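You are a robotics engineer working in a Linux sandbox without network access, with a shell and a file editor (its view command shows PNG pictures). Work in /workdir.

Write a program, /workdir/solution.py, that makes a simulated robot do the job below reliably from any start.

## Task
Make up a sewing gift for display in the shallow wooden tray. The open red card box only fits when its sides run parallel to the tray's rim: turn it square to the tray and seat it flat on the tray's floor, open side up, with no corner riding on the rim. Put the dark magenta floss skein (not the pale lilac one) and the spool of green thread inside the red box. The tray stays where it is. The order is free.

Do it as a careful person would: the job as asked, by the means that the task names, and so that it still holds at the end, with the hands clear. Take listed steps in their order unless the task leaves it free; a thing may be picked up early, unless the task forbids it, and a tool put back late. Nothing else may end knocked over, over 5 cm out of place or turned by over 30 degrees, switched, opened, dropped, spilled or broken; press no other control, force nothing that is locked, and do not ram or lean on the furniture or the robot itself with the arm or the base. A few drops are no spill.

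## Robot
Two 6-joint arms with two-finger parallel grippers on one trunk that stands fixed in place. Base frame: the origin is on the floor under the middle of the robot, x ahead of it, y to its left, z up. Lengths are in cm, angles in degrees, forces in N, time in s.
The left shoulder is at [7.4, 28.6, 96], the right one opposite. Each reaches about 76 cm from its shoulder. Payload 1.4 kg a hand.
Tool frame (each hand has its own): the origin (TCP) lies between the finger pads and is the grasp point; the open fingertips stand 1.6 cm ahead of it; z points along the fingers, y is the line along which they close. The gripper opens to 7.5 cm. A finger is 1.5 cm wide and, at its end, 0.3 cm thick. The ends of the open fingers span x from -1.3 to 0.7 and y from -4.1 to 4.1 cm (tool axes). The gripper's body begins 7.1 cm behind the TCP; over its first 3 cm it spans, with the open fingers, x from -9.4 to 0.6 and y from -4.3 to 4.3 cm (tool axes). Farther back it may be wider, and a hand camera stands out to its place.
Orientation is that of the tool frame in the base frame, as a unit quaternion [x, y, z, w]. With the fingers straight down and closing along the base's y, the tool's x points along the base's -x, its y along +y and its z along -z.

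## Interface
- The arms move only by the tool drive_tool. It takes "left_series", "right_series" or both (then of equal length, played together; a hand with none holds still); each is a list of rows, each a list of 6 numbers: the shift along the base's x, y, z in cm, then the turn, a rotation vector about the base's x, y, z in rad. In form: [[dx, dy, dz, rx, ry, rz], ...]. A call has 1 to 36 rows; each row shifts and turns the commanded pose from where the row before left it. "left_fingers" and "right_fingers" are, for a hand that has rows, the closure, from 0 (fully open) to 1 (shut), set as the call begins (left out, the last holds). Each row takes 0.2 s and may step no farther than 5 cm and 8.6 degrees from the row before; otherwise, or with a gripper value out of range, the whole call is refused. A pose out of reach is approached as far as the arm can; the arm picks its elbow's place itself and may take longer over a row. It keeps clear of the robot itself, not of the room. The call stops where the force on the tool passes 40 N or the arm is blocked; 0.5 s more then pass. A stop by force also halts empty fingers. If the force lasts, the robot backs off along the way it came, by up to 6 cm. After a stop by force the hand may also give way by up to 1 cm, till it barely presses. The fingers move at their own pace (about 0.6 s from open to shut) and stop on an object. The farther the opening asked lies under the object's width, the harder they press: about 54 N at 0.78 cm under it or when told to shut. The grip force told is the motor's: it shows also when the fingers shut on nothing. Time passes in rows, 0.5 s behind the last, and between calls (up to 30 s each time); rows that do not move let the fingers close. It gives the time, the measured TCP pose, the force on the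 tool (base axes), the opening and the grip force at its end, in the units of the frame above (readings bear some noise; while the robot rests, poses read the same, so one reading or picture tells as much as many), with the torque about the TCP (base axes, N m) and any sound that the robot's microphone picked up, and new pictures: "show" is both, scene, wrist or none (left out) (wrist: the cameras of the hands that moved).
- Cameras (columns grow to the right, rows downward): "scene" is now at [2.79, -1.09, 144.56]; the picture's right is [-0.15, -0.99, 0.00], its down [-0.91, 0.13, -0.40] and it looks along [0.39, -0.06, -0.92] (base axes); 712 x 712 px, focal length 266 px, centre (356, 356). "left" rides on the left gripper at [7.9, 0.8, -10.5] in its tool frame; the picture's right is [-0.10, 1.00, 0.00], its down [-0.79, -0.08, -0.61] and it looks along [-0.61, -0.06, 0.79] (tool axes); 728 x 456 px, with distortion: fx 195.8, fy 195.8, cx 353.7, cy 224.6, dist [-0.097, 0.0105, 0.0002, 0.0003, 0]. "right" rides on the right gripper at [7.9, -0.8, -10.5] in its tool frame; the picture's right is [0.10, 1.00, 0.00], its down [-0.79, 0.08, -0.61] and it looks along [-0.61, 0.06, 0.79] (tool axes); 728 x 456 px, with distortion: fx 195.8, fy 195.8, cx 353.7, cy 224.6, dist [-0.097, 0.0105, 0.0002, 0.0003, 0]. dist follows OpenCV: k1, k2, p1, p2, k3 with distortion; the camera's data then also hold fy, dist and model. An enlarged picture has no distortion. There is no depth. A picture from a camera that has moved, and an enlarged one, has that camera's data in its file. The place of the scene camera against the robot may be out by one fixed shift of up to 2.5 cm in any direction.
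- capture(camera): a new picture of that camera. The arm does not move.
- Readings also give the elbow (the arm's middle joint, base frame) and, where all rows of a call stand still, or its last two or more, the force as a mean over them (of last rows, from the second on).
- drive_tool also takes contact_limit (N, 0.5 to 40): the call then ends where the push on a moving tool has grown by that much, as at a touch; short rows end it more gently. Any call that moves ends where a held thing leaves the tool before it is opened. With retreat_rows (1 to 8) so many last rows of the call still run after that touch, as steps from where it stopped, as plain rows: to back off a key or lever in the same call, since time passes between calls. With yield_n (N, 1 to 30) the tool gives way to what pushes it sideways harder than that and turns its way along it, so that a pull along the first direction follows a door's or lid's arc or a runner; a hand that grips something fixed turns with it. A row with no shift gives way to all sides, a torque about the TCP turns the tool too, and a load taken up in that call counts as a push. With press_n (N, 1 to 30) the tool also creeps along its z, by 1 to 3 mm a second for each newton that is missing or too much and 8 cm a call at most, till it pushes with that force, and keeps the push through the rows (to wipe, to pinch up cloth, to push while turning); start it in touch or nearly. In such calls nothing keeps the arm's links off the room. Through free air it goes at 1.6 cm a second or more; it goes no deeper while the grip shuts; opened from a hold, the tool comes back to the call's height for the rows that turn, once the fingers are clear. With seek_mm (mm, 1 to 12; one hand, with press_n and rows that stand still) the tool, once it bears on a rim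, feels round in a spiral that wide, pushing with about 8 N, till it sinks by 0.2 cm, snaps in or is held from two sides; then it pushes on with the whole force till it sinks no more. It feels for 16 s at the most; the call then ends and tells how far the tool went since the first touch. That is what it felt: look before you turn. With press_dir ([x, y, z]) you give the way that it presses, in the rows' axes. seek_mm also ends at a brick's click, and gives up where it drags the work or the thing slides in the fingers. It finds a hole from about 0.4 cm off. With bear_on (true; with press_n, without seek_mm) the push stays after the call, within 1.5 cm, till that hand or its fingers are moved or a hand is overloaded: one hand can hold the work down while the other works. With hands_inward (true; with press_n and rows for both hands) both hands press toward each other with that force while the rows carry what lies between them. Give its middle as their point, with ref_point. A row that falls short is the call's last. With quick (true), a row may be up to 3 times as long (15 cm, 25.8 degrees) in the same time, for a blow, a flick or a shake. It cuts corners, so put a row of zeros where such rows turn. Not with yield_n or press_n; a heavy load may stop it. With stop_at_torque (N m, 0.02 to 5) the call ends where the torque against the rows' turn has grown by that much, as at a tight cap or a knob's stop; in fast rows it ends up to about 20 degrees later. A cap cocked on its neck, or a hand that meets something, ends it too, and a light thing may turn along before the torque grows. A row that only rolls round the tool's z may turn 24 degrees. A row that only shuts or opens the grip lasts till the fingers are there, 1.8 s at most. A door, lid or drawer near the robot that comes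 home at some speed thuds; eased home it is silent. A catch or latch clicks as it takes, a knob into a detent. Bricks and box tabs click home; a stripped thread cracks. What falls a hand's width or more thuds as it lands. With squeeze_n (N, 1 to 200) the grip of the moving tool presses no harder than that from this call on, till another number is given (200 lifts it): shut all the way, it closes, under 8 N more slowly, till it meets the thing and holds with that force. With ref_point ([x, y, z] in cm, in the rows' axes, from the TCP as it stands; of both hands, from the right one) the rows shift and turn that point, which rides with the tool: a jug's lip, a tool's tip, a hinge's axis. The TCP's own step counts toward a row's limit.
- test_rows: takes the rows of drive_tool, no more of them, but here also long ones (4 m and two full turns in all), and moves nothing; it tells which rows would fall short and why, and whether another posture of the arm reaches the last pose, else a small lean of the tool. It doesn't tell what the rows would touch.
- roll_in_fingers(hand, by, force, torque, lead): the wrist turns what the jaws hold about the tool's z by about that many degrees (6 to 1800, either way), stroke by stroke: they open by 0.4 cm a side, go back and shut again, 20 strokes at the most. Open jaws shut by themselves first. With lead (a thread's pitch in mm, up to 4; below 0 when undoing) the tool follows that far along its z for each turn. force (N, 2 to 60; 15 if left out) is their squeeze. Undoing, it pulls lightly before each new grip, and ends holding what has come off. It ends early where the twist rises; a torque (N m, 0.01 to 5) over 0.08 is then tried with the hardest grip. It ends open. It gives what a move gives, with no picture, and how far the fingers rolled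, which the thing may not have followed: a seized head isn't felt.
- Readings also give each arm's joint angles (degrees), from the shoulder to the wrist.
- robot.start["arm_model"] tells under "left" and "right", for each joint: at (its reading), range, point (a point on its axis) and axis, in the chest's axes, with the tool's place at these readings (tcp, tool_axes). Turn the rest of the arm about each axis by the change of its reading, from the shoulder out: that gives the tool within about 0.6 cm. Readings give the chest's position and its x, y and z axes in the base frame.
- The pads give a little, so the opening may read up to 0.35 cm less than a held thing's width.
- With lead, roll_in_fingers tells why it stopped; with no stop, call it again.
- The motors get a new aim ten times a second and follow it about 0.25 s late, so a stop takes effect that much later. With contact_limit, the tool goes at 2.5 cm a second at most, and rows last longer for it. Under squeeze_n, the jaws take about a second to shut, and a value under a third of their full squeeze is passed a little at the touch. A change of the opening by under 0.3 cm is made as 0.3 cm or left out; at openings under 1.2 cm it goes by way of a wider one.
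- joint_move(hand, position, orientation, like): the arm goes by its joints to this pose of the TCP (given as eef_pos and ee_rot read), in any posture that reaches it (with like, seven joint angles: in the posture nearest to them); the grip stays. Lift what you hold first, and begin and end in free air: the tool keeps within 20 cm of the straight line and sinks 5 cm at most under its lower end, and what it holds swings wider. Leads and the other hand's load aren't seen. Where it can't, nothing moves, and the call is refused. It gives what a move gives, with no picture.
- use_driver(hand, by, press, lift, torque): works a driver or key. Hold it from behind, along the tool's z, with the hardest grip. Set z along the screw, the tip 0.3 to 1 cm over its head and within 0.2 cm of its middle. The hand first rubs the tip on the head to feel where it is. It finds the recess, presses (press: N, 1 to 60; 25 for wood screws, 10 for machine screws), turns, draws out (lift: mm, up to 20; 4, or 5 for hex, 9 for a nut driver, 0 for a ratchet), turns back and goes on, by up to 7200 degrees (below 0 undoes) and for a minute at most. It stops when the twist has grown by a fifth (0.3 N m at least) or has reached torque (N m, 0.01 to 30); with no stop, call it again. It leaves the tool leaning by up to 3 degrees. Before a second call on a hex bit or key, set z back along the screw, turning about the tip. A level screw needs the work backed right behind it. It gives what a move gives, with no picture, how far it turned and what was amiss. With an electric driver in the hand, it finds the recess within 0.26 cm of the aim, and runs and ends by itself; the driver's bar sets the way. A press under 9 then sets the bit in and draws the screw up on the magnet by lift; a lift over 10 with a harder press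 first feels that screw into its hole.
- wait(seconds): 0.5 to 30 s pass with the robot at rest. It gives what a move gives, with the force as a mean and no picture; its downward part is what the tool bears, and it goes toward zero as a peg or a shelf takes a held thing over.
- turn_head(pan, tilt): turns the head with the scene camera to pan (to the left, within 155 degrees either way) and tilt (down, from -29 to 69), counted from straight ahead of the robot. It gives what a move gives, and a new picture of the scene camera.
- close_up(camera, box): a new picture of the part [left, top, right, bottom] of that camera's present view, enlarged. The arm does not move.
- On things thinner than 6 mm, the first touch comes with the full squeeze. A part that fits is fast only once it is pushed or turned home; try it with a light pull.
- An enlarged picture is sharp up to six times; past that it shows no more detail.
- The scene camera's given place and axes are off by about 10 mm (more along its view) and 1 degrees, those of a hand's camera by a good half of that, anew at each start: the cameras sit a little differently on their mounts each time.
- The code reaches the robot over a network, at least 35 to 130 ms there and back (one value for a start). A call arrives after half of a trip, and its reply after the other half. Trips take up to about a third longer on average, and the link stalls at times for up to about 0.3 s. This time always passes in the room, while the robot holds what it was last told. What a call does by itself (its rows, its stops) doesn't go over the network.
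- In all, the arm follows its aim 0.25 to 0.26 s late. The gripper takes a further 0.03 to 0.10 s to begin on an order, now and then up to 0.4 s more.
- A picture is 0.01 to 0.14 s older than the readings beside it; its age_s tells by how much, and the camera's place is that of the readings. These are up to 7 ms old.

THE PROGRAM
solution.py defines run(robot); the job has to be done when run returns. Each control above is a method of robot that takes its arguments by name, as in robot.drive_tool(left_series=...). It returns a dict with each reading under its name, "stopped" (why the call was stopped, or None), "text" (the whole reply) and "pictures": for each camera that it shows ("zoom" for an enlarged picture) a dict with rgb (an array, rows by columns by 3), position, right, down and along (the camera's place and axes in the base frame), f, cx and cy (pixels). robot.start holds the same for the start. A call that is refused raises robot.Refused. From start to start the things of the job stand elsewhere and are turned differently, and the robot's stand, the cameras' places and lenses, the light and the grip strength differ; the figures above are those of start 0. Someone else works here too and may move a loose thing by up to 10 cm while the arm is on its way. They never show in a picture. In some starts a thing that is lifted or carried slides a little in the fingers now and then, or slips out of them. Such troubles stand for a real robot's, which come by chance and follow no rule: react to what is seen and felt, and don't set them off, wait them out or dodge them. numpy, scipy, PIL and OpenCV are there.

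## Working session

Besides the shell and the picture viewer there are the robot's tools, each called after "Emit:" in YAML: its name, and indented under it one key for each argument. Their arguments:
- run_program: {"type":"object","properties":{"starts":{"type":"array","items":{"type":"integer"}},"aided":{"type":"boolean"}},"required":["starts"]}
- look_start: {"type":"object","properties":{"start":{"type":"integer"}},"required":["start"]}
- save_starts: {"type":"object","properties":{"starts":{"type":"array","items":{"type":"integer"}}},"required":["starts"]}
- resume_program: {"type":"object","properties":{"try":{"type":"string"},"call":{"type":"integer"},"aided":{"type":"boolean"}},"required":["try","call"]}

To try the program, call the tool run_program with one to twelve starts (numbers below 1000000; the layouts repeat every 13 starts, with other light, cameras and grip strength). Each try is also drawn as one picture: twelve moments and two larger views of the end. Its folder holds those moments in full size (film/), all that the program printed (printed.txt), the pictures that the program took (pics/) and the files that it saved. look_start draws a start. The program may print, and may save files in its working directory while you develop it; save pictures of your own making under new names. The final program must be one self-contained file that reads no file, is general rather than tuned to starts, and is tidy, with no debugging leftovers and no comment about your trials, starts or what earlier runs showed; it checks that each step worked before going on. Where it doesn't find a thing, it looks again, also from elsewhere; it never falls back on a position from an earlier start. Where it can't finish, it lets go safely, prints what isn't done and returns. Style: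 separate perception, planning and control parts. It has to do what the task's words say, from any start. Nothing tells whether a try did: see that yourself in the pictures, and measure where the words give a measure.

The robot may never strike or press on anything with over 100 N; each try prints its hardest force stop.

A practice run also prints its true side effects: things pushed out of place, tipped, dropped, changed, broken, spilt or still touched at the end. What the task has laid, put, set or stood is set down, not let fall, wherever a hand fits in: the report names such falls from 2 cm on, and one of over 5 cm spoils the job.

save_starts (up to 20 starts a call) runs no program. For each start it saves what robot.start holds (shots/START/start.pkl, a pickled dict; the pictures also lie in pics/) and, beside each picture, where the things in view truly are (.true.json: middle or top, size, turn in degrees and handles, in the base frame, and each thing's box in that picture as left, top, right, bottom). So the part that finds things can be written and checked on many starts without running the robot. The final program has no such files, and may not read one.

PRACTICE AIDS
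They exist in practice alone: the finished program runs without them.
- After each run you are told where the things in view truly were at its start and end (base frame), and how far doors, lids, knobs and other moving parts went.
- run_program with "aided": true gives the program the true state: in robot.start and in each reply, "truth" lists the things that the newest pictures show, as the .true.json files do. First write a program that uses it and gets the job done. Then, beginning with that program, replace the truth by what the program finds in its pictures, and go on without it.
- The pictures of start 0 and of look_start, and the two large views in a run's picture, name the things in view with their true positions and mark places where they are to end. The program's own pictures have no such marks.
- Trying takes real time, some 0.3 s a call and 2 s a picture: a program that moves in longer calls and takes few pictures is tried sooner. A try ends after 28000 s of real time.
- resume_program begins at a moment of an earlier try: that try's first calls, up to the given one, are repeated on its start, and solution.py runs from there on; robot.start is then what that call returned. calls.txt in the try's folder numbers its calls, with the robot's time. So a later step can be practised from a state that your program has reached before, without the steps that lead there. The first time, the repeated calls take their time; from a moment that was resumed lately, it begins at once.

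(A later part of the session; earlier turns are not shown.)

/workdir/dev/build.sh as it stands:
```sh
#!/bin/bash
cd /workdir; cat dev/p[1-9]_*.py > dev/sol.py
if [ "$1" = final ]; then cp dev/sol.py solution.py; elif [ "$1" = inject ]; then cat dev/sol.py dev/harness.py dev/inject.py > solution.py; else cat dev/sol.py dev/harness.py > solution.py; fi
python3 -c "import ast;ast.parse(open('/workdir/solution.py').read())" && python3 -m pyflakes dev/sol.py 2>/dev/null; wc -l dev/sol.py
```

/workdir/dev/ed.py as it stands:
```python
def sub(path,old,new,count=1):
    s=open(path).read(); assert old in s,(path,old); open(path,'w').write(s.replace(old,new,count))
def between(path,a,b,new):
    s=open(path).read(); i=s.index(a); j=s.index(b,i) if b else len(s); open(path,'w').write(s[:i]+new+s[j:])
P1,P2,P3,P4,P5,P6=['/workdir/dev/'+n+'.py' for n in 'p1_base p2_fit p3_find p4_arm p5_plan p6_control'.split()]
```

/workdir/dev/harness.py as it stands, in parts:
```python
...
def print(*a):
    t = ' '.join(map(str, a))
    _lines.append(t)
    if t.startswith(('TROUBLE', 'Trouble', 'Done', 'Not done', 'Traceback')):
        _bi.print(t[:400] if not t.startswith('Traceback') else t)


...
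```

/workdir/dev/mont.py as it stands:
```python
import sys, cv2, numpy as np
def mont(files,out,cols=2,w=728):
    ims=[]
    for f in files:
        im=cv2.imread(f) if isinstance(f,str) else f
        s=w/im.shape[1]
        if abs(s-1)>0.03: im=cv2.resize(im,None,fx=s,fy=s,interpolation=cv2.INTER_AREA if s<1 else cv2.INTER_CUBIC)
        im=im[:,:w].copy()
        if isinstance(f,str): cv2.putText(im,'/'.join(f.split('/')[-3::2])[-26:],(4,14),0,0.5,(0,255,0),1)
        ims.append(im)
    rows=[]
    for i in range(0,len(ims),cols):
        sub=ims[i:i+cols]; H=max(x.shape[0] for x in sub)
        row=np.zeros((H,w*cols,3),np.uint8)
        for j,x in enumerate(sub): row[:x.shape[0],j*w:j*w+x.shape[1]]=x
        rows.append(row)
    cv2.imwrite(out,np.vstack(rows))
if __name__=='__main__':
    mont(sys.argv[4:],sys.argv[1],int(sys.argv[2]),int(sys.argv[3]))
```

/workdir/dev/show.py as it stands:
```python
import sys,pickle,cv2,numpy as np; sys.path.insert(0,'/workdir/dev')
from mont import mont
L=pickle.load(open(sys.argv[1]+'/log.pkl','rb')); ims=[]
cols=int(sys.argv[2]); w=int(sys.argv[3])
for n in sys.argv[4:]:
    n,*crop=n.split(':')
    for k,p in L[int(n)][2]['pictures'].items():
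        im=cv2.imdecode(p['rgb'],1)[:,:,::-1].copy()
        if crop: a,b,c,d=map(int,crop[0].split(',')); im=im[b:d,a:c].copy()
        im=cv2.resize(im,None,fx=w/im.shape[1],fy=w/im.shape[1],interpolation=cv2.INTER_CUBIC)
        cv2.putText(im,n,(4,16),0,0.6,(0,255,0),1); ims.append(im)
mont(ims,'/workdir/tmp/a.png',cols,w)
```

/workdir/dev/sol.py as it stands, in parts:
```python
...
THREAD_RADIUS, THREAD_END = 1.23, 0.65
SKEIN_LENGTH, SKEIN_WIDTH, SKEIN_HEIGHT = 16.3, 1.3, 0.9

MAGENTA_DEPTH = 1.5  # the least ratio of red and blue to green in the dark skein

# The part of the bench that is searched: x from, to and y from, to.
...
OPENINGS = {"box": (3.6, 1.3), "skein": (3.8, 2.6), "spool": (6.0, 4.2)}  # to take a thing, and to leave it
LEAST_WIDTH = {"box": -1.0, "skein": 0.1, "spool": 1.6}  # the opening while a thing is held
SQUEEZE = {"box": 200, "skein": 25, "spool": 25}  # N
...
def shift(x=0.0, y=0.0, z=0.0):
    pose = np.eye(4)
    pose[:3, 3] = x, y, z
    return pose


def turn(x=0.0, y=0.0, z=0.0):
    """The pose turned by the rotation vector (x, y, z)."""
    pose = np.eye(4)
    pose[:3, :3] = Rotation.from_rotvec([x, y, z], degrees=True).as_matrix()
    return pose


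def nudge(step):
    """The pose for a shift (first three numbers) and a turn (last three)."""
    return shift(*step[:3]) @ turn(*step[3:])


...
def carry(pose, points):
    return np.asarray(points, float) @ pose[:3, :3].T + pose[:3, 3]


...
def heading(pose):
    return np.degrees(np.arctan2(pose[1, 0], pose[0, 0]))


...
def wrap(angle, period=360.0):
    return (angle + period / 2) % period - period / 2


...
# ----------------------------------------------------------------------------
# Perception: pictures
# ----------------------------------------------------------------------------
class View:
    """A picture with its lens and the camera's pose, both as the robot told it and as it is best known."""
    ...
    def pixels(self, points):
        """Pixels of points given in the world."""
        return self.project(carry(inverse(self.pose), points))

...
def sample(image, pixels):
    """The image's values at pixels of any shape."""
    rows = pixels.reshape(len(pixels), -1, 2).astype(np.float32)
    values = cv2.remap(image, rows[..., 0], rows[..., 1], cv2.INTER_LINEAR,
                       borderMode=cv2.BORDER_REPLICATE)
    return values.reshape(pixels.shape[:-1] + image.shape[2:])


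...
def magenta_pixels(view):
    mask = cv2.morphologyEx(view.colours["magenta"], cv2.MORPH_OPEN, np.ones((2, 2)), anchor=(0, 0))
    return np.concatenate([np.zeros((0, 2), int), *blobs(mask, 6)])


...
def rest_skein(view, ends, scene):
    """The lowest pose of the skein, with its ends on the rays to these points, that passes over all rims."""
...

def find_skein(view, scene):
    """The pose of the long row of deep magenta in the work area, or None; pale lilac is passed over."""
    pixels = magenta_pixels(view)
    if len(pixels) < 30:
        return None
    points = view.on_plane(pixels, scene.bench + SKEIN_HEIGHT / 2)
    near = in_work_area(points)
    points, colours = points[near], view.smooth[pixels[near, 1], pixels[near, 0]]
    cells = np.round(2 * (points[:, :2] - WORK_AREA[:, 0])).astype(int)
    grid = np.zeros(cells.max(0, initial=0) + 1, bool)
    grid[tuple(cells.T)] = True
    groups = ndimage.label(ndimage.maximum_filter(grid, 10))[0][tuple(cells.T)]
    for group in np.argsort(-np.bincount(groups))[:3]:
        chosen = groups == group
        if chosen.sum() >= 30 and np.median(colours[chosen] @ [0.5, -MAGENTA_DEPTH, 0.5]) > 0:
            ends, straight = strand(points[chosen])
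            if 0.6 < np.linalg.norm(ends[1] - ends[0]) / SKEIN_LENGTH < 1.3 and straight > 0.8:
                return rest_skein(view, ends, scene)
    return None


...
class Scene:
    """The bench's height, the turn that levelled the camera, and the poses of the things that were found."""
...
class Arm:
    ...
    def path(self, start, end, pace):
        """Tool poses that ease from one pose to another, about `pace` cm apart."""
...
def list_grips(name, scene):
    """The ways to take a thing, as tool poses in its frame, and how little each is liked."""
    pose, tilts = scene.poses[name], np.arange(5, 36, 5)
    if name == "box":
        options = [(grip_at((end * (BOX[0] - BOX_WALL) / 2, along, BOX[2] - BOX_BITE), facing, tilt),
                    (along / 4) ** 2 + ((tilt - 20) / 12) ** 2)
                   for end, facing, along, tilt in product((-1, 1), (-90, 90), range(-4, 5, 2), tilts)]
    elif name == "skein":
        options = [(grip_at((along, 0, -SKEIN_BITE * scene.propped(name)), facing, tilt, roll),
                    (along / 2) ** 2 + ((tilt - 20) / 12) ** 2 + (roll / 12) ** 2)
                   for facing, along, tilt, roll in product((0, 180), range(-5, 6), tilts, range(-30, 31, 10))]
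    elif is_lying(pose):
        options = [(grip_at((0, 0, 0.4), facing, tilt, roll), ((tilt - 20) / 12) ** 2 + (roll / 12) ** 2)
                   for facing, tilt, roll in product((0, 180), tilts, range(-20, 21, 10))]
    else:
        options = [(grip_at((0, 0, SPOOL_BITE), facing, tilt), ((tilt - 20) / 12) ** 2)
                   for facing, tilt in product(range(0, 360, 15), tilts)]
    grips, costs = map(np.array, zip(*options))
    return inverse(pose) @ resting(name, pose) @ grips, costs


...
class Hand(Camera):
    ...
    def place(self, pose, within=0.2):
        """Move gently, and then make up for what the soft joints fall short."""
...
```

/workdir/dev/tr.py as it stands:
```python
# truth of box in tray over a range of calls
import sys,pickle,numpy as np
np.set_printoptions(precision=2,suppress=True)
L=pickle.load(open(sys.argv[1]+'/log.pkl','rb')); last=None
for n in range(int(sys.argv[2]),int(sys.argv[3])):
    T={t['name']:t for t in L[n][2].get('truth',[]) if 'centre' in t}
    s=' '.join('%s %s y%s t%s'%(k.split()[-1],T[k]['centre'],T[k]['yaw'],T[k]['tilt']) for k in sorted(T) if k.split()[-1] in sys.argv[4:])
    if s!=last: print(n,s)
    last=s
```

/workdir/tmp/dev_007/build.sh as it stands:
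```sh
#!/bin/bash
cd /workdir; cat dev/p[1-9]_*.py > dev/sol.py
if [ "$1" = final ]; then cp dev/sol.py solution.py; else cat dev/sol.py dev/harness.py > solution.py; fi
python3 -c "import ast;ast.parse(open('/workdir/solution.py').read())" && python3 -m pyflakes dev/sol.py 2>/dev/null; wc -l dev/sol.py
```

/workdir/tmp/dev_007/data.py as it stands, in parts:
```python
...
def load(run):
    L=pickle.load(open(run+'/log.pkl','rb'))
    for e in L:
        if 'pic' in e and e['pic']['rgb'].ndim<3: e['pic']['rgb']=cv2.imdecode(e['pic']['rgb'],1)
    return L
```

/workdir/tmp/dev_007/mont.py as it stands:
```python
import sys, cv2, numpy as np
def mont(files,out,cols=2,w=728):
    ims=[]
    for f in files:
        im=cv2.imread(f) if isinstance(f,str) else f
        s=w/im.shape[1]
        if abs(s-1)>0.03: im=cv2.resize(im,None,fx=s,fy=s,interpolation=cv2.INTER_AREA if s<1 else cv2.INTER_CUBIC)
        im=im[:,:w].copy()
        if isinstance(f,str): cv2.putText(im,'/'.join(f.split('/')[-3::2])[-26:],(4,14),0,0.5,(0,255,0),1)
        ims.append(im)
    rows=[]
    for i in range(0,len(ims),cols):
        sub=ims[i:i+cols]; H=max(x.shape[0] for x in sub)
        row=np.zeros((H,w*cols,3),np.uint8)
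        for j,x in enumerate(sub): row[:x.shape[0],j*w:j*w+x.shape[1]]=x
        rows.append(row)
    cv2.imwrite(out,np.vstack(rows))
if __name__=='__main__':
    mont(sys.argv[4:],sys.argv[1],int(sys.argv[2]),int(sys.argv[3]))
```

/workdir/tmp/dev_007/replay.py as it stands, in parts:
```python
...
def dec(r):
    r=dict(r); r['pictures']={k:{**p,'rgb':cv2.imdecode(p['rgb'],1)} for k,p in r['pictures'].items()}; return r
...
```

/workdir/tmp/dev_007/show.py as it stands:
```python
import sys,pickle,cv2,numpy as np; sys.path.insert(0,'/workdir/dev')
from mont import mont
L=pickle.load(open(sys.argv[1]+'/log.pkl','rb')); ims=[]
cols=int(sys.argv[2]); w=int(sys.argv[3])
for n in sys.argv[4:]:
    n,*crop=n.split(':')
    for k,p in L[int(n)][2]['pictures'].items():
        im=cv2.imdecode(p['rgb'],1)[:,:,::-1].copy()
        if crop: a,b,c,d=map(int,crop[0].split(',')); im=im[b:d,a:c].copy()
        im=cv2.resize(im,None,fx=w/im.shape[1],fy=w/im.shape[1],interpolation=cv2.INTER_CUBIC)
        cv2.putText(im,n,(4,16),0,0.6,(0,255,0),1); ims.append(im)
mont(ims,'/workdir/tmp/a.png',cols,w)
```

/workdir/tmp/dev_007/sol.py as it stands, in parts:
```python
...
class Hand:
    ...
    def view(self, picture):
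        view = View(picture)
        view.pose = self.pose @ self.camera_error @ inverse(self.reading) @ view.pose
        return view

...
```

View /workdir/tmp/a.png

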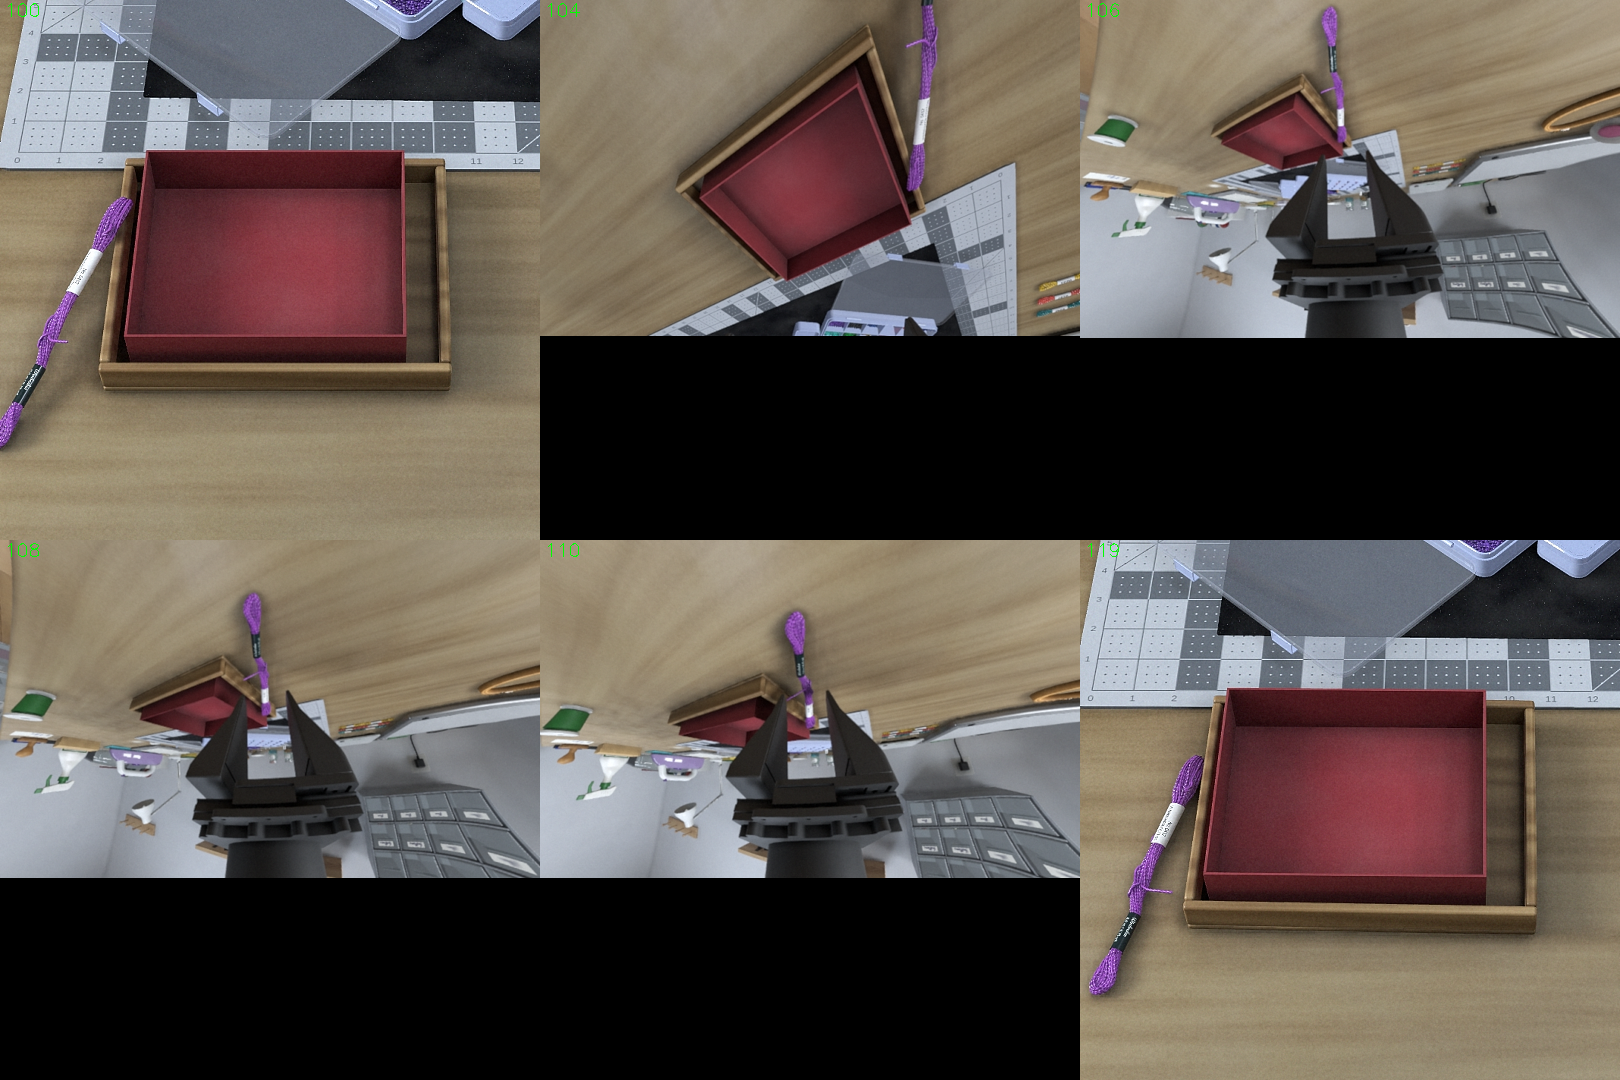

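```bash
cd /workdir; awk '/#72 /{f=1} f' runs/014_start81/trace.txt | head -16 | cut -c1-250; python3 dev/show.py runs/014_start81 3 540 80:150,0,560,330 83:150,0,560,330 85:150,0,560,330; awk '/#99 /{f=1} f' runs/014_start81/trace.txt | head -22 | cut -c1-200;  python3 dev/tr.py runs/014_start81 99 116 skein | grep -o "^[0-9]*\|skein \[5[^s]*" | paste -s
```

```text
      #72 t118 r d[-28.18 -35.39   9.27] r[ 1.9 -2.7 41.1] -> [ 29.81 -43.03  98.47] F[-1.5  2.2 -1.8] w7.46 
      #73 capture scene
      #74 close_up scene
      #75 close_up scene
scene 75.09 tray[57.71  0.79 75.09  0.    0.   90.2 ] box[57.76  1.1  75.62  0.11  0.03 90.25] skein[ 57.23  28.42  75.09   0.     0.   155.4 ] spool[ 49.92 -14.79  75.09  -0.26  -0.46   0.  ] ['skein', 'spool']
plan skein left 1.2 [   0.67   -0.      1.25 -173.87    0.     46.59]
      #76 t124 l d[ 18.94 -37.15  -0.46] r[ 2.6  4.1 10.7] -> [49.11  6.07 97.86] F[-4.3  3.5 -2.5] w7.50 
      #77 capture left
      #78 close_up left
errors left [-0.71  1.82 -1.48] [1.65 0.2  0.4 ] cam [-0.01  0.08 -1.16]
plan skein left 1.9 [  1.67   0.22   1.24 164.5   -3.86 -44.08]
      #79 t129 l d[  7.22  21.03 -12.06] r[10.8 -4.6  6.3] -> [56.47 27.18 85.9 ] F[-1.9 -0.7  1.1] w3.80 
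      #80 capture left
      #81 t132 l d[-0.57 -0.15 -4.1 ] r[0.1 0.  0.1] -> [56.11 26.92 81.9 ] F[-0.7  0.5  2.2] w3.80 
      #82 t134 l d[-0.21  0.11 -0.1 ] r[0.  0.1 0.5] -> [55.98 27.21 81.79] F[ 4.8 -0.2 -1.5] w3.80 
      #83 capture left
      #99 close_up left
errors left [-0.74  1.87 -1.52] [1.64 0.17 0.49] cam [-0.01  0.08 -1.16]
plan skein left 1.9 [  1.67   0.22   1.24 164.5   -3.86 -44.08]
      #100 t166 l d[  7.15  22.14 -13.64] r[ 9.9 -4.   3. ] -> [57.25 26.6  85.87] F[-1.2  0.2  1.6] w3.77 
      #101 capture left
      #102 t169 l d[-0.58 -0.02 -4.02] r[-0.2 -0.6  0.7] -> [56.88 26.49 81.9 ] F[ 0.4 -0.4  2.4] w3.77 
      #103 t171 l d[-0.21  0.09 -0.05] r[-0.4 -0.   0.4] -> [56.78 26.58 81.68] F[ 5.2 -0.5 -1.7] w3.77 
      #104 t172 l d[-0.11 -0.    0.17] r[ 0.3  0.2 -0. ] -> [56.88 26.57 82.12] F[ 4.8 -0.3 -1.7] w3.77 
      #105 capture left
      #106 t175 l d[-0.23 -0.22 -2.27] r[-0.2  0.7 -0.4] -> [56.32 26.31 79.67] F[-0.3  0.6  2. ] w3.77 
      #107 t176 l d[0.33 0.04 0.18] r[ 0.1 -0.5  0.1] -> [56.72 26.49 79.81] F[-5.4  0.4  0.7] w3.77 
      #108 capture left
      #109 t178 l d[-0.16  0.01 -1.26] r[0.  0.  0.1] -> [56.59 26.35 78.7 ] F[-0.7  0.1  0.9] w3.77 
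      #110 t180 l d[-0.03  0.15 -0.5 ] r[-0.1 -0.3  0.3] -> [56.59 26.6  78.2 ] F[ 0.6 -0.7  3.1] w3.77 
      #111 t182 l d[-0.03 -0.1  -0.5 ] r[ 0.1  0.  -0.2] -> [56.6  26.36 78.19] F[ 0.9 -0.7  5. ] w3.77 
   relax [ 0.16  0.44  1.04 -1.76  0.08  0.05] touch_down
      #112 t183 l d[ 0.07 -0.14  0.48] r[-0.1  0.2 -0.1] -> [56.6  26.32 78.23] F[0.3 0.2 3. ] w3.77 
      #113 t187 l d[0. 0. 0.] r[0. 0. 0.] -> [56.54 26.32 78.12] F[-0.9  0.5  1.6] w0.22 
      #114 t191 l d[0.   0.   5.43] r[-0. -0. -0.] -> [56.66 26.32 83.36] F[ 1.   0.4 -3.2] w0.20 
      #115 capture left
   held skein [  -1.18   -0.31    2.07 -163.39   -2.46   43.17] at [ 57.74  27.22  80.6    0.17  -0.07 150.05]
      #116 t194 l d[  0.19 -14.95   0.09] r[  4.7  -3.4 -11.7] -> [56.91 11.2  83.7 ] F[-9.3  4.1 -0.1] w0.20 
99	skein [58.7, 25.9, 76.7] y-162.0 t1	100	skein [58.7, 25.9, 76.7] y-162.0 t1 	109	skein [58.8, 25.9, 76.8] y-165.0 t22 	110	skein [58.7, 25.8, 76.8] y-169.0 t35 	112	skein [58.8, 25.8, 76.8] y-169.0 t35 	113	skein [59.1, 25.6, 76.7] y-170.0 t3 	114	skein [59.2, 25.4, 81.9] y-170.0 t3 
```

View /workdir/tmp/a.png

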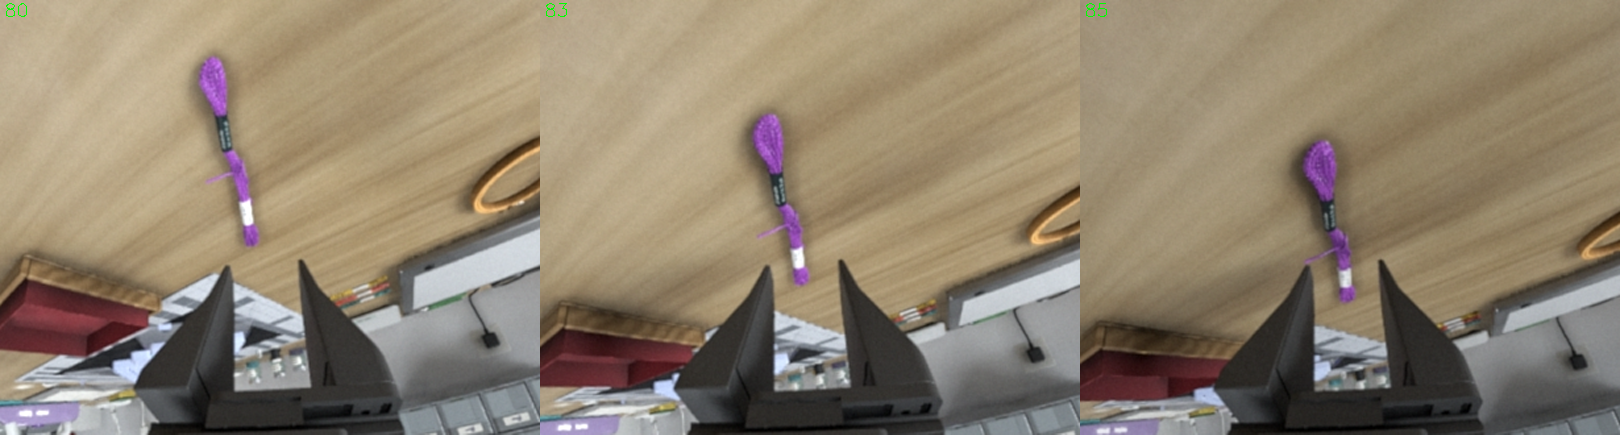

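```bash
cd /workdir; cat > dev/t28.py <<'EOF'
# skein grips: where along the true skein, opening, roll
import sys,glob,re,pickle,numpy as np
sys.path.insert(0,'/workdir/dev'); import sol as S
rows=[]
for d in sorted(sum([glob.glob('/workdir/runs/%s_*'%a) for a in sys.argv[1:]],[])):
    L=pickle.load(open(d+'/log.pkl','rb')); n=0; plan=None; name=None
    def tr(n):
        for k in range(n,0,-1):
            for t in L[k][2].get('truth',[]):
                if t['name']=='magenta floss skein' and 'centre' in t: return t
    for l in open(d+'/trace.txt'):
        m=re.match(r'\s+#(\d+)',l)
        if m:
            n=int(m.group(1)); a=L[n][1]
            if name=='skein' and a.get('squeeze_n')==25:
                h='left' if 'left_series' in a else 'right'
                t0=tr(first); t1=tr(n-1); t2=tr(n+1)
                if t0['tilt']>5: continue
                # sign: my heading against the true yaw
                sg=1 if abs(S.wrap(head-(t0['yaw']-44)))<90 else -1
                g=S.nudge(plan); end=S.carry(g,S.FINGER_END); roll=np.degrees(np.arcsin(g[2,1]))
                rows.append((round(sg*end[0],1),'roll %3.0f w %.2f lifted %.2f tilt before %d after %d %s %s'%(roll,L[n][2][h+'_gripper_width'],L[n+1][2][h+'_gripper_width'],t1['tilt'],t2['tilt'],d[-11:],'STOP' if L[n][2]['stopped'] else '')))
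        if l.startswith('scene') and 'skein[' in l: head=float(re.search(r'skein\[([^\]]*)\]',l).group(1).split()[5])
        if l.startswith('plan'):
            name=l.split()[1]; plan=np.array(re.search(r'\[([^\]]*)\]',l).group(1).split(),float); first=n
for r in sorted(rows): print(*r)
EOF
python3 dev/t28.py 010 011 012 013 014
```

```text
-1.5 roll -10 w 0.25 lifted 0.20 tilt before 1 after 17 011_start48 
-1.0 roll   0 w 0.50 lifted 0.38 tilt before 1 after 4 014_start73 
-0.0 roll   0 w 0.19 lifted 0.19 tilt before 1 after 86 011_start41 
-0.0 roll   0 w 0.26 lifted 0.24 tilt before 1 after 41 012_start54 
0.0 roll   0 w 0.27 lifted 0.25 tilt before 1 after 1 012_start60 
0.0 roll   0 w 0.28 lifted 0.24 tilt before 1 after 1 010_start39 
0.0 roll   0 w 0.28 lifted 0.24 tilt before 1 after 34 012_start52 
0.0 roll   0 w 0.28 lifted 0.28 tilt before 1 after 38 012_start58 
-0.0 roll   0 w 0.29 lifted 0.25 tilt before 1 after 42 010_start31 
-0.0 roll   0 w 0.29 lifted 0.25 tilt before 1 after 43 010_start28 
0.0 roll   0 w 0.29 lifted 0.25 tilt before 1 after 9 013_start65 
0.0 roll   0 w 0.30 lifted 0.26 tilt before 1 after 5 014_start78 
0.0 roll   0 w 0.30 lifted 0.27 tilt before 1 after 4 014_start80 
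0.0 roll   0 w 0.31 lifted 0.26 tilt before 1 after 43 011_start45 
-0.0 roll   0 w 0.32 lifted 0.26 tilt before 1 after 31 012_start57 
-0.0 roll   0 w 0.32 lifted 0.28 tilt before 1 after 40 012_start53 
0.0 roll   0 w 0.33 lifted 0.27 tilt before 1 after 38 014_start80 
0.0 roll   0 w 0.34 lifted 0.24 tilt before 1 after 21 010_start32 
-0.0 roll   0 w 0.34 lifted 0.26 tilt before 1 after 37 011_start40 
0.0 roll   0 w 0.34 lifted 0.30 tilt before 1 after 39 013_start71 
-0.0 roll   0 w 0.35 lifted 0.25 tilt before 1 after 39 014_start79 
0.0 roll   0 w 0.35 lifted 0.26 tilt before 1 after 1 013_start67 
0.0 roll   0 w 0.37 lifted 0.30 tilt before 1 after 7 014_start74 
-0.0 roll   0 w 0.37 lifted 0.31 tilt before 1 after 27 013_start64 
-0.0 roll   0 w 0.38 lifted 0.26 tilt before 1 after 39 014_start66 
-0.0 roll   0 w 0.38 lifted 0.27 tilt before 1 after 24 013_start71 
-0.0 roll   0 w 0.41 lifted 0.37 tilt before 1 after 10 011_start51 
-0.0 roll   0 w 0.43 lifted 0.23 tilt before 1 after 44 011_start44 
-0.0 roll   0 w 0.44 lifted 0.32 tilt before 1 after 24 014_start77 
-0.0 roll   0 w 0.45 lifted 0.28 tilt before 1 after 35 013_start70 
-0.0 roll   0 w 0.46 lifted 0.26 tilt before 1 after 40 013_start66 
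-0.0 roll   0 w 0.47 lifted 0.39 tilt before 1 after 4 010_start38 
0.0 roll  -0 w 0.23 lifted 0.22 tilt before 1 after 57 011_start47 
0.0 roll  -0 w 0.30 lifted 0.27 tilt before 1 after 38 010_start34 
-0.0 roll  -0 w 0.41 lifted 0.27 tilt before 1 after 37 010_start33 
-0.0 roll  -0 w 0.41 lifted 0.34 tilt before 1 after 25 011_start50 
-0.0 roll  -0 w 0.41 lifted 0.38 tilt before 1 after 5 011_start49 
-0.0 roll  -0 w 0.42 lifted 0.29 tilt before 1 after 38 011_start43 
-0.0 roll  -0 w 0.42 lifted 0.34 tilt before 1 after 23 013_start72 
-0.0 roll  -0 w 0.42 lifted 0.38 tilt before 1 after 4 010_start36 
-0.0 roll  -0 w 0.42 lifted 0.39 tilt before 1 after 4 010_start30 
-0.0 roll  -0 w 0.42 lifted 0.39 tilt before 1 after 4 012_start63 
-0.0 roll  -0 w 0.43 lifted 0.29 tilt before 1 after 39 014_start76 
-0.0 roll  -0 w 0.43 lifted 0.41 tilt before 1 after 1 011_start46 
-0.0 roll  -0 w 0.43 lifted 0.43 tilt before 1 after 3 012_start59 
-0.0 roll  -0 w 0.48 lifted 0.40 tilt before 1 after 1 014_start75 
-0.0 roll  -0 w 0.49 lifted 0.40 tilt before 1 after 1 010_start37 
-0.0 roll  -0 w 0.50 lifted 0.42 tilt before 1 after 28 012_start62 
-0.0 roll -10 w 0.22 lifted 0.18 tilt before 1 after 11 014_start74 
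-0.0 roll -10 w 0.26 lifted 0.21 tilt before 1 after 21 012_start61 
-0.0 roll -10 w 0.31 lifted 0.24 tilt before 1 after 0 010_start35 
0.0 roll -10 w 0.34 lifted 0.26 tilt before 1 after 25 013_start69 
0.0 roll -10 w 0.37 lifted 0.25 tilt before 1 after 22 012_start56 
1.0 roll  -0 w 0.40 lifted 0.34 tilt before 1 after 24 014_start75 
1.0 roll  10 w 0.00 lifted 2.60 tilt before 34 after 16 014_start81 STOP
1.0 roll  10 w 0.22 lifted 0.20 tilt before 35 after 3 014_start81 
1.5 roll   0 w 0.22 lifted 0.22 tilt before 23 after 1 012_start55 
1.5 roll   0 w 0.25 lifted 0.21 tilt before 21 after 3 013_start68 
1.5 roll   0 w 0.26 lifted 0.23 tilt before 26 after 9 010_start29 
1.5 roll   0 w 0.29 lifted 0.23 tilt before 28 after 5 011_start42 
1.5 roll   0 w 0.49 lifted 0.41 tilt before 1 after 2 013_start66 
```

```bash
cd /workdir; cat > tmp/q.py <<'EOF'
import sys; sys.path.insert(0,'/workdir/dev')
from replay import *
import sol as S
ims=[]
for run,n,c,yaw,z in (('013_start66',101,None,None,None),):
    pass
for run in ('012_start52','012_start54','012_start55','012_start58'):
    L=load('runs/'+run)
    for n,(name,a,r) in enumerate(L):
        if name=='close_up' and a['camera']=='scene':
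            v=S.View(dec(r)['pictures']['zoom'])
            if v.focal[0]<900 and len(S.magenta_pixels(v))>100: break
    sc=S.Scene(76,np.eye(4),{'tray':S.shift(0,0,0),'box':S.shift(0,0,0)})
    p=S.find_skein(v,sc)
    t=[t for t in L[0][2]['truth'] if t['name']=='magenta floss skein'][0]
    if abs(S.wrap(S.heading(p)-(t['yaw']-44)))>90: p=p@S.turn(z=180)
    xs,ys=np.meshgrid(np.arange(-10,10,.02),np.arange(3.5,-3.5,-.02))
    im=S.sample(v.rgb,v.pixels(S.carry(p,np.stack([xs,ys,0*xs+.45],-1))))[:,:,::-1].astype(np.uint8).copy()
    for x in range(-9,10): cv2.line(im,(500+50*x,0),(500+50*x,20),(0,0,0),1); cv2.putText(im,str(x),(490+50*x,38),0,.5,(0,0,0),1)
    ims.append(im)
mont(ims,'tmp/a.png',2,800)
EOF
python3 tmp/q.py
```

```text
(no output)
```

View /workdir/tmp/a.png

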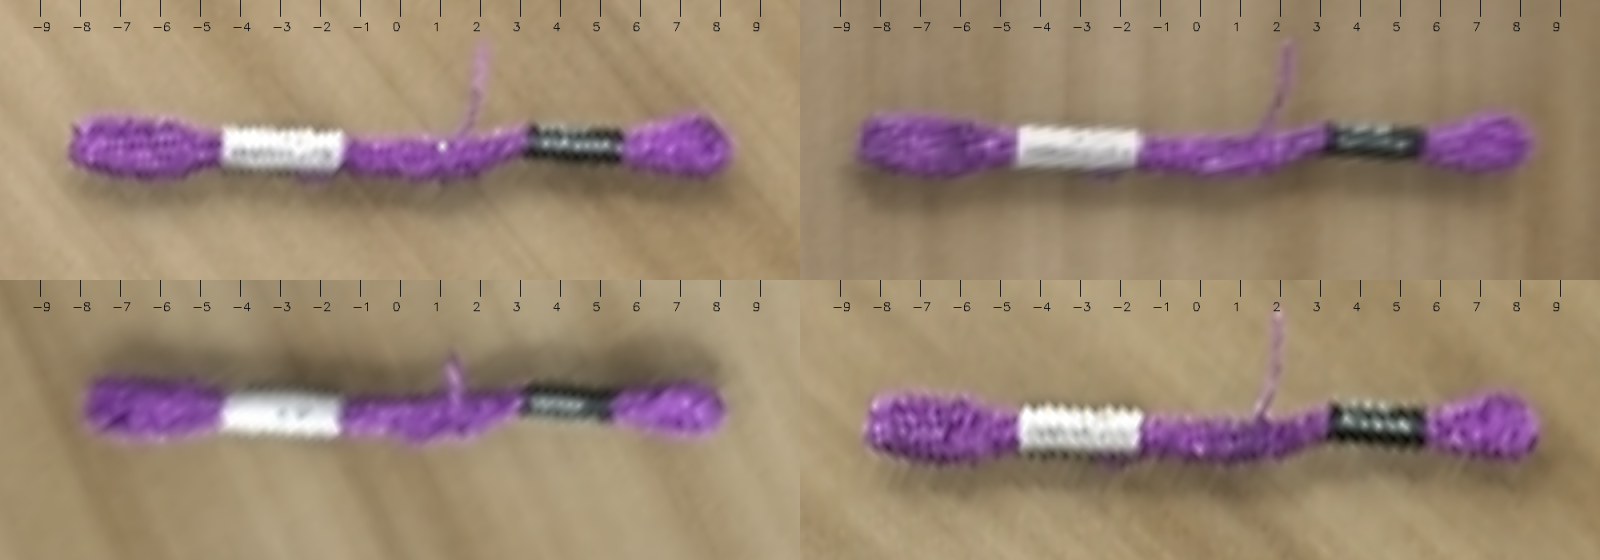

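```bash
cd /workdir; cat > tmp/e.py <<'EOF'
from ed import *
sub(P1, '"spool": 1.6}', '"spool": 1.0}')
sub(P1, '''SKEIN_LENGTH, SKEIN_WIDTH, SKEIN_HEIGHT = 16.3, 1.3, 0.9
''', '''SKEIN_LENGTH, SKEIN_WIDTH, SKEIN_HEIGHT = 16.3, 1.3, 0.9
SKEIN_LABEL = (-3.7, -2.9, -2.1)  # places along x that lie on its white label
SKEIN_GRIPS = (-5, -4, -3, -2, -1, 0, 4, 5)  # and places that are clear of its loose tail
''')
sub(P3, '''def find_skein(view, scene):''', '''def orient_skein(view, pose):
    """Of the skein's two senses, the one that has its white label in the right place."""
    def whiteness(pose):
        label = carry(pose, [[x, 0, SKEIN_HEIGHT / 2] for x in SKEIN_LABEL])
        return sample(view.smooth, view.pixels(label)).min(1).sum()

    return max(pose, pose @ turn(z=180), key=whiteness)


def find_skein(view, scene):''')
sub(P3, "return rest_skein(view, ends, scene)", "return orient_skein(view, rest_skein(view, ends, scene))")
sub(P5, "product((0, 180), range(-5, 6), tilts, range(-30, 31, 10))", "product((0, 180), SKEIN_GRIPS, tilts, range(-30, 31, 10))")
EOF
PYTHONPATH=dev python3 tmp/e.py && dev/build.sh inject
cat > tmp/q.py <<'EOF'
import sys,glob; sys.path.insert(0,'/workdir/dev')
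from replay import *
import sol as S
out=[]
for run in sorted(glob.glob('runs/01[0-2]_*')):
    L=load(run)
    for n,(name,a,r) in enumerate(L):
        if name=='close_up' and a['camera']=='scene':
            v=S.View(dec(r)['pictures']['zoom'])
            if v.focal[0]<900 and len(S.magenta_pixels(v))>100: break
    sc=S.Scene(76,np.eye(4),{'tray':S.shift(0,0,0),'box':S.shift(0,0,0)})
    p=S.find_skein(v,sc)
    t=[t for t in L[0][2]['truth'] if t['name']=='magenta floss skein'][0]
    w=[S.sample(v.smooth, v.pixels(S.carry(q, [[x, 0, .45] for x in S.SKEIN_LABEL]))).min(1).mean() for q in (p,p@S.turn(z=180))]
    out.append('%d:%d/%d'%(S.wrap(S.heading(p)-(t['yaw']-44)),*w))
print(*out)
EOF
python3 tmp/q.py
```

```text
1609 dev/sol.py
0:245/106 -2:226/102 0:217/115 -1:242/82 0:225/97 0:227/109 0:214/90 0:236/74 -1:227/106 0:247/129 0:210/93 0:226/82 0:177/71 0:240/90 -1:220/101 0:247/128 0:237/86 -2:236/100 1:239/122 0:217/81 -1:247/100 -1:239/112 -1:226/116 -1:227/95 -1:240/104 -1:243/108 0:220/86 -1:238/116 0:224/110 0:237/95 0:230/100 0:248/126 0:233/91 -1:232/78 0:237/122 0:225/109
```

```bash
cd /workdir; cat dev/build.sh; cat dev/inject.py; wc -l dev/p*.py; ls runs | tail -5
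```

```text
#!/bin/bash
cd /workdir; cat dev/p[1-9]_*.py > dev/sol.py
if [ "$1" = final ]; then cp dev/sol.py solution.py; elif [ "$1" = inject ]; then cat dev/sol.py dev/harness.py dev/inject.py > solution.py; else cat dev/sol.py dev/harness.py > solution.py; fi
python3 -c "import ast;ast.parse(open('/workdir/solution.py').read())" && python3 -m pyflakes dev/sol.py 2>/dev/null; wc -l dev/sol.py


# ---- practice: let a carried thing fall once ----
_inj = {}
_bring = bring


def bring(name, *a, **k):
    if _inj.get('name') == name and 'armed' not in _inj:
        _inj['armed'] = True
    return _bring(name, *a, **k)


_getattr = _Log.__getattr__


def _injecting(s, name):
    call = _getattr(s, name)
    if not _inj:
        dice = np.random.default_rng(int(abs(s.start['left_eef_pos'][0] * 1e4 + s.start['right_eef_pos'][1] * 1e2)))
        _inj.update(name=dice.choice(_NAMES), part=dice.uniform(*_PART))
        _bi.print('inject', _inj)
    if name != 'drive_tool':
        return call

    def drive(**a):
        h = 'left' if 'left_series' in a else 'right'
        rows = a[h + '_series']
        if _inj.get('armed') and 'contact_limit' not in a and np.linalg.norm(np.sum(rows, 0)[:2]) > 3:
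            _inj['armed'] = False
            call(**{**a, h + '_series': rows[:max(1, int(len(rows) * _inj['part']))]})
            call(**{h + '_series': [STILL] * 5, h + '_fingers': 1 - {'box': 3, 'skein': 3.5, 'spool': 5}[_inj['name']] / 7.5})
            r = call(**{h + '_series': [STILL] * 4, h + '_fingers': 1.0})
            return {**r, 'stopped': 'the held thing left the tool'}
        return call(**a)
    return drive


_Log.__getattr__ = _injecting
_NAMES, _PART = ['skein', 'skein', 'skein', 'spool'], (0.52, 0.75)
  156 dev/p1_base.py
  341 dev/p2_fit.py
  407 dev/p3_find.py
   94 dev/p4_arm.py
  167 dev/p5_plan.py
  444 dev/p6_control.py
 1609 total
014_start77
014_start78
014_start79
014_start80
014_start81
```

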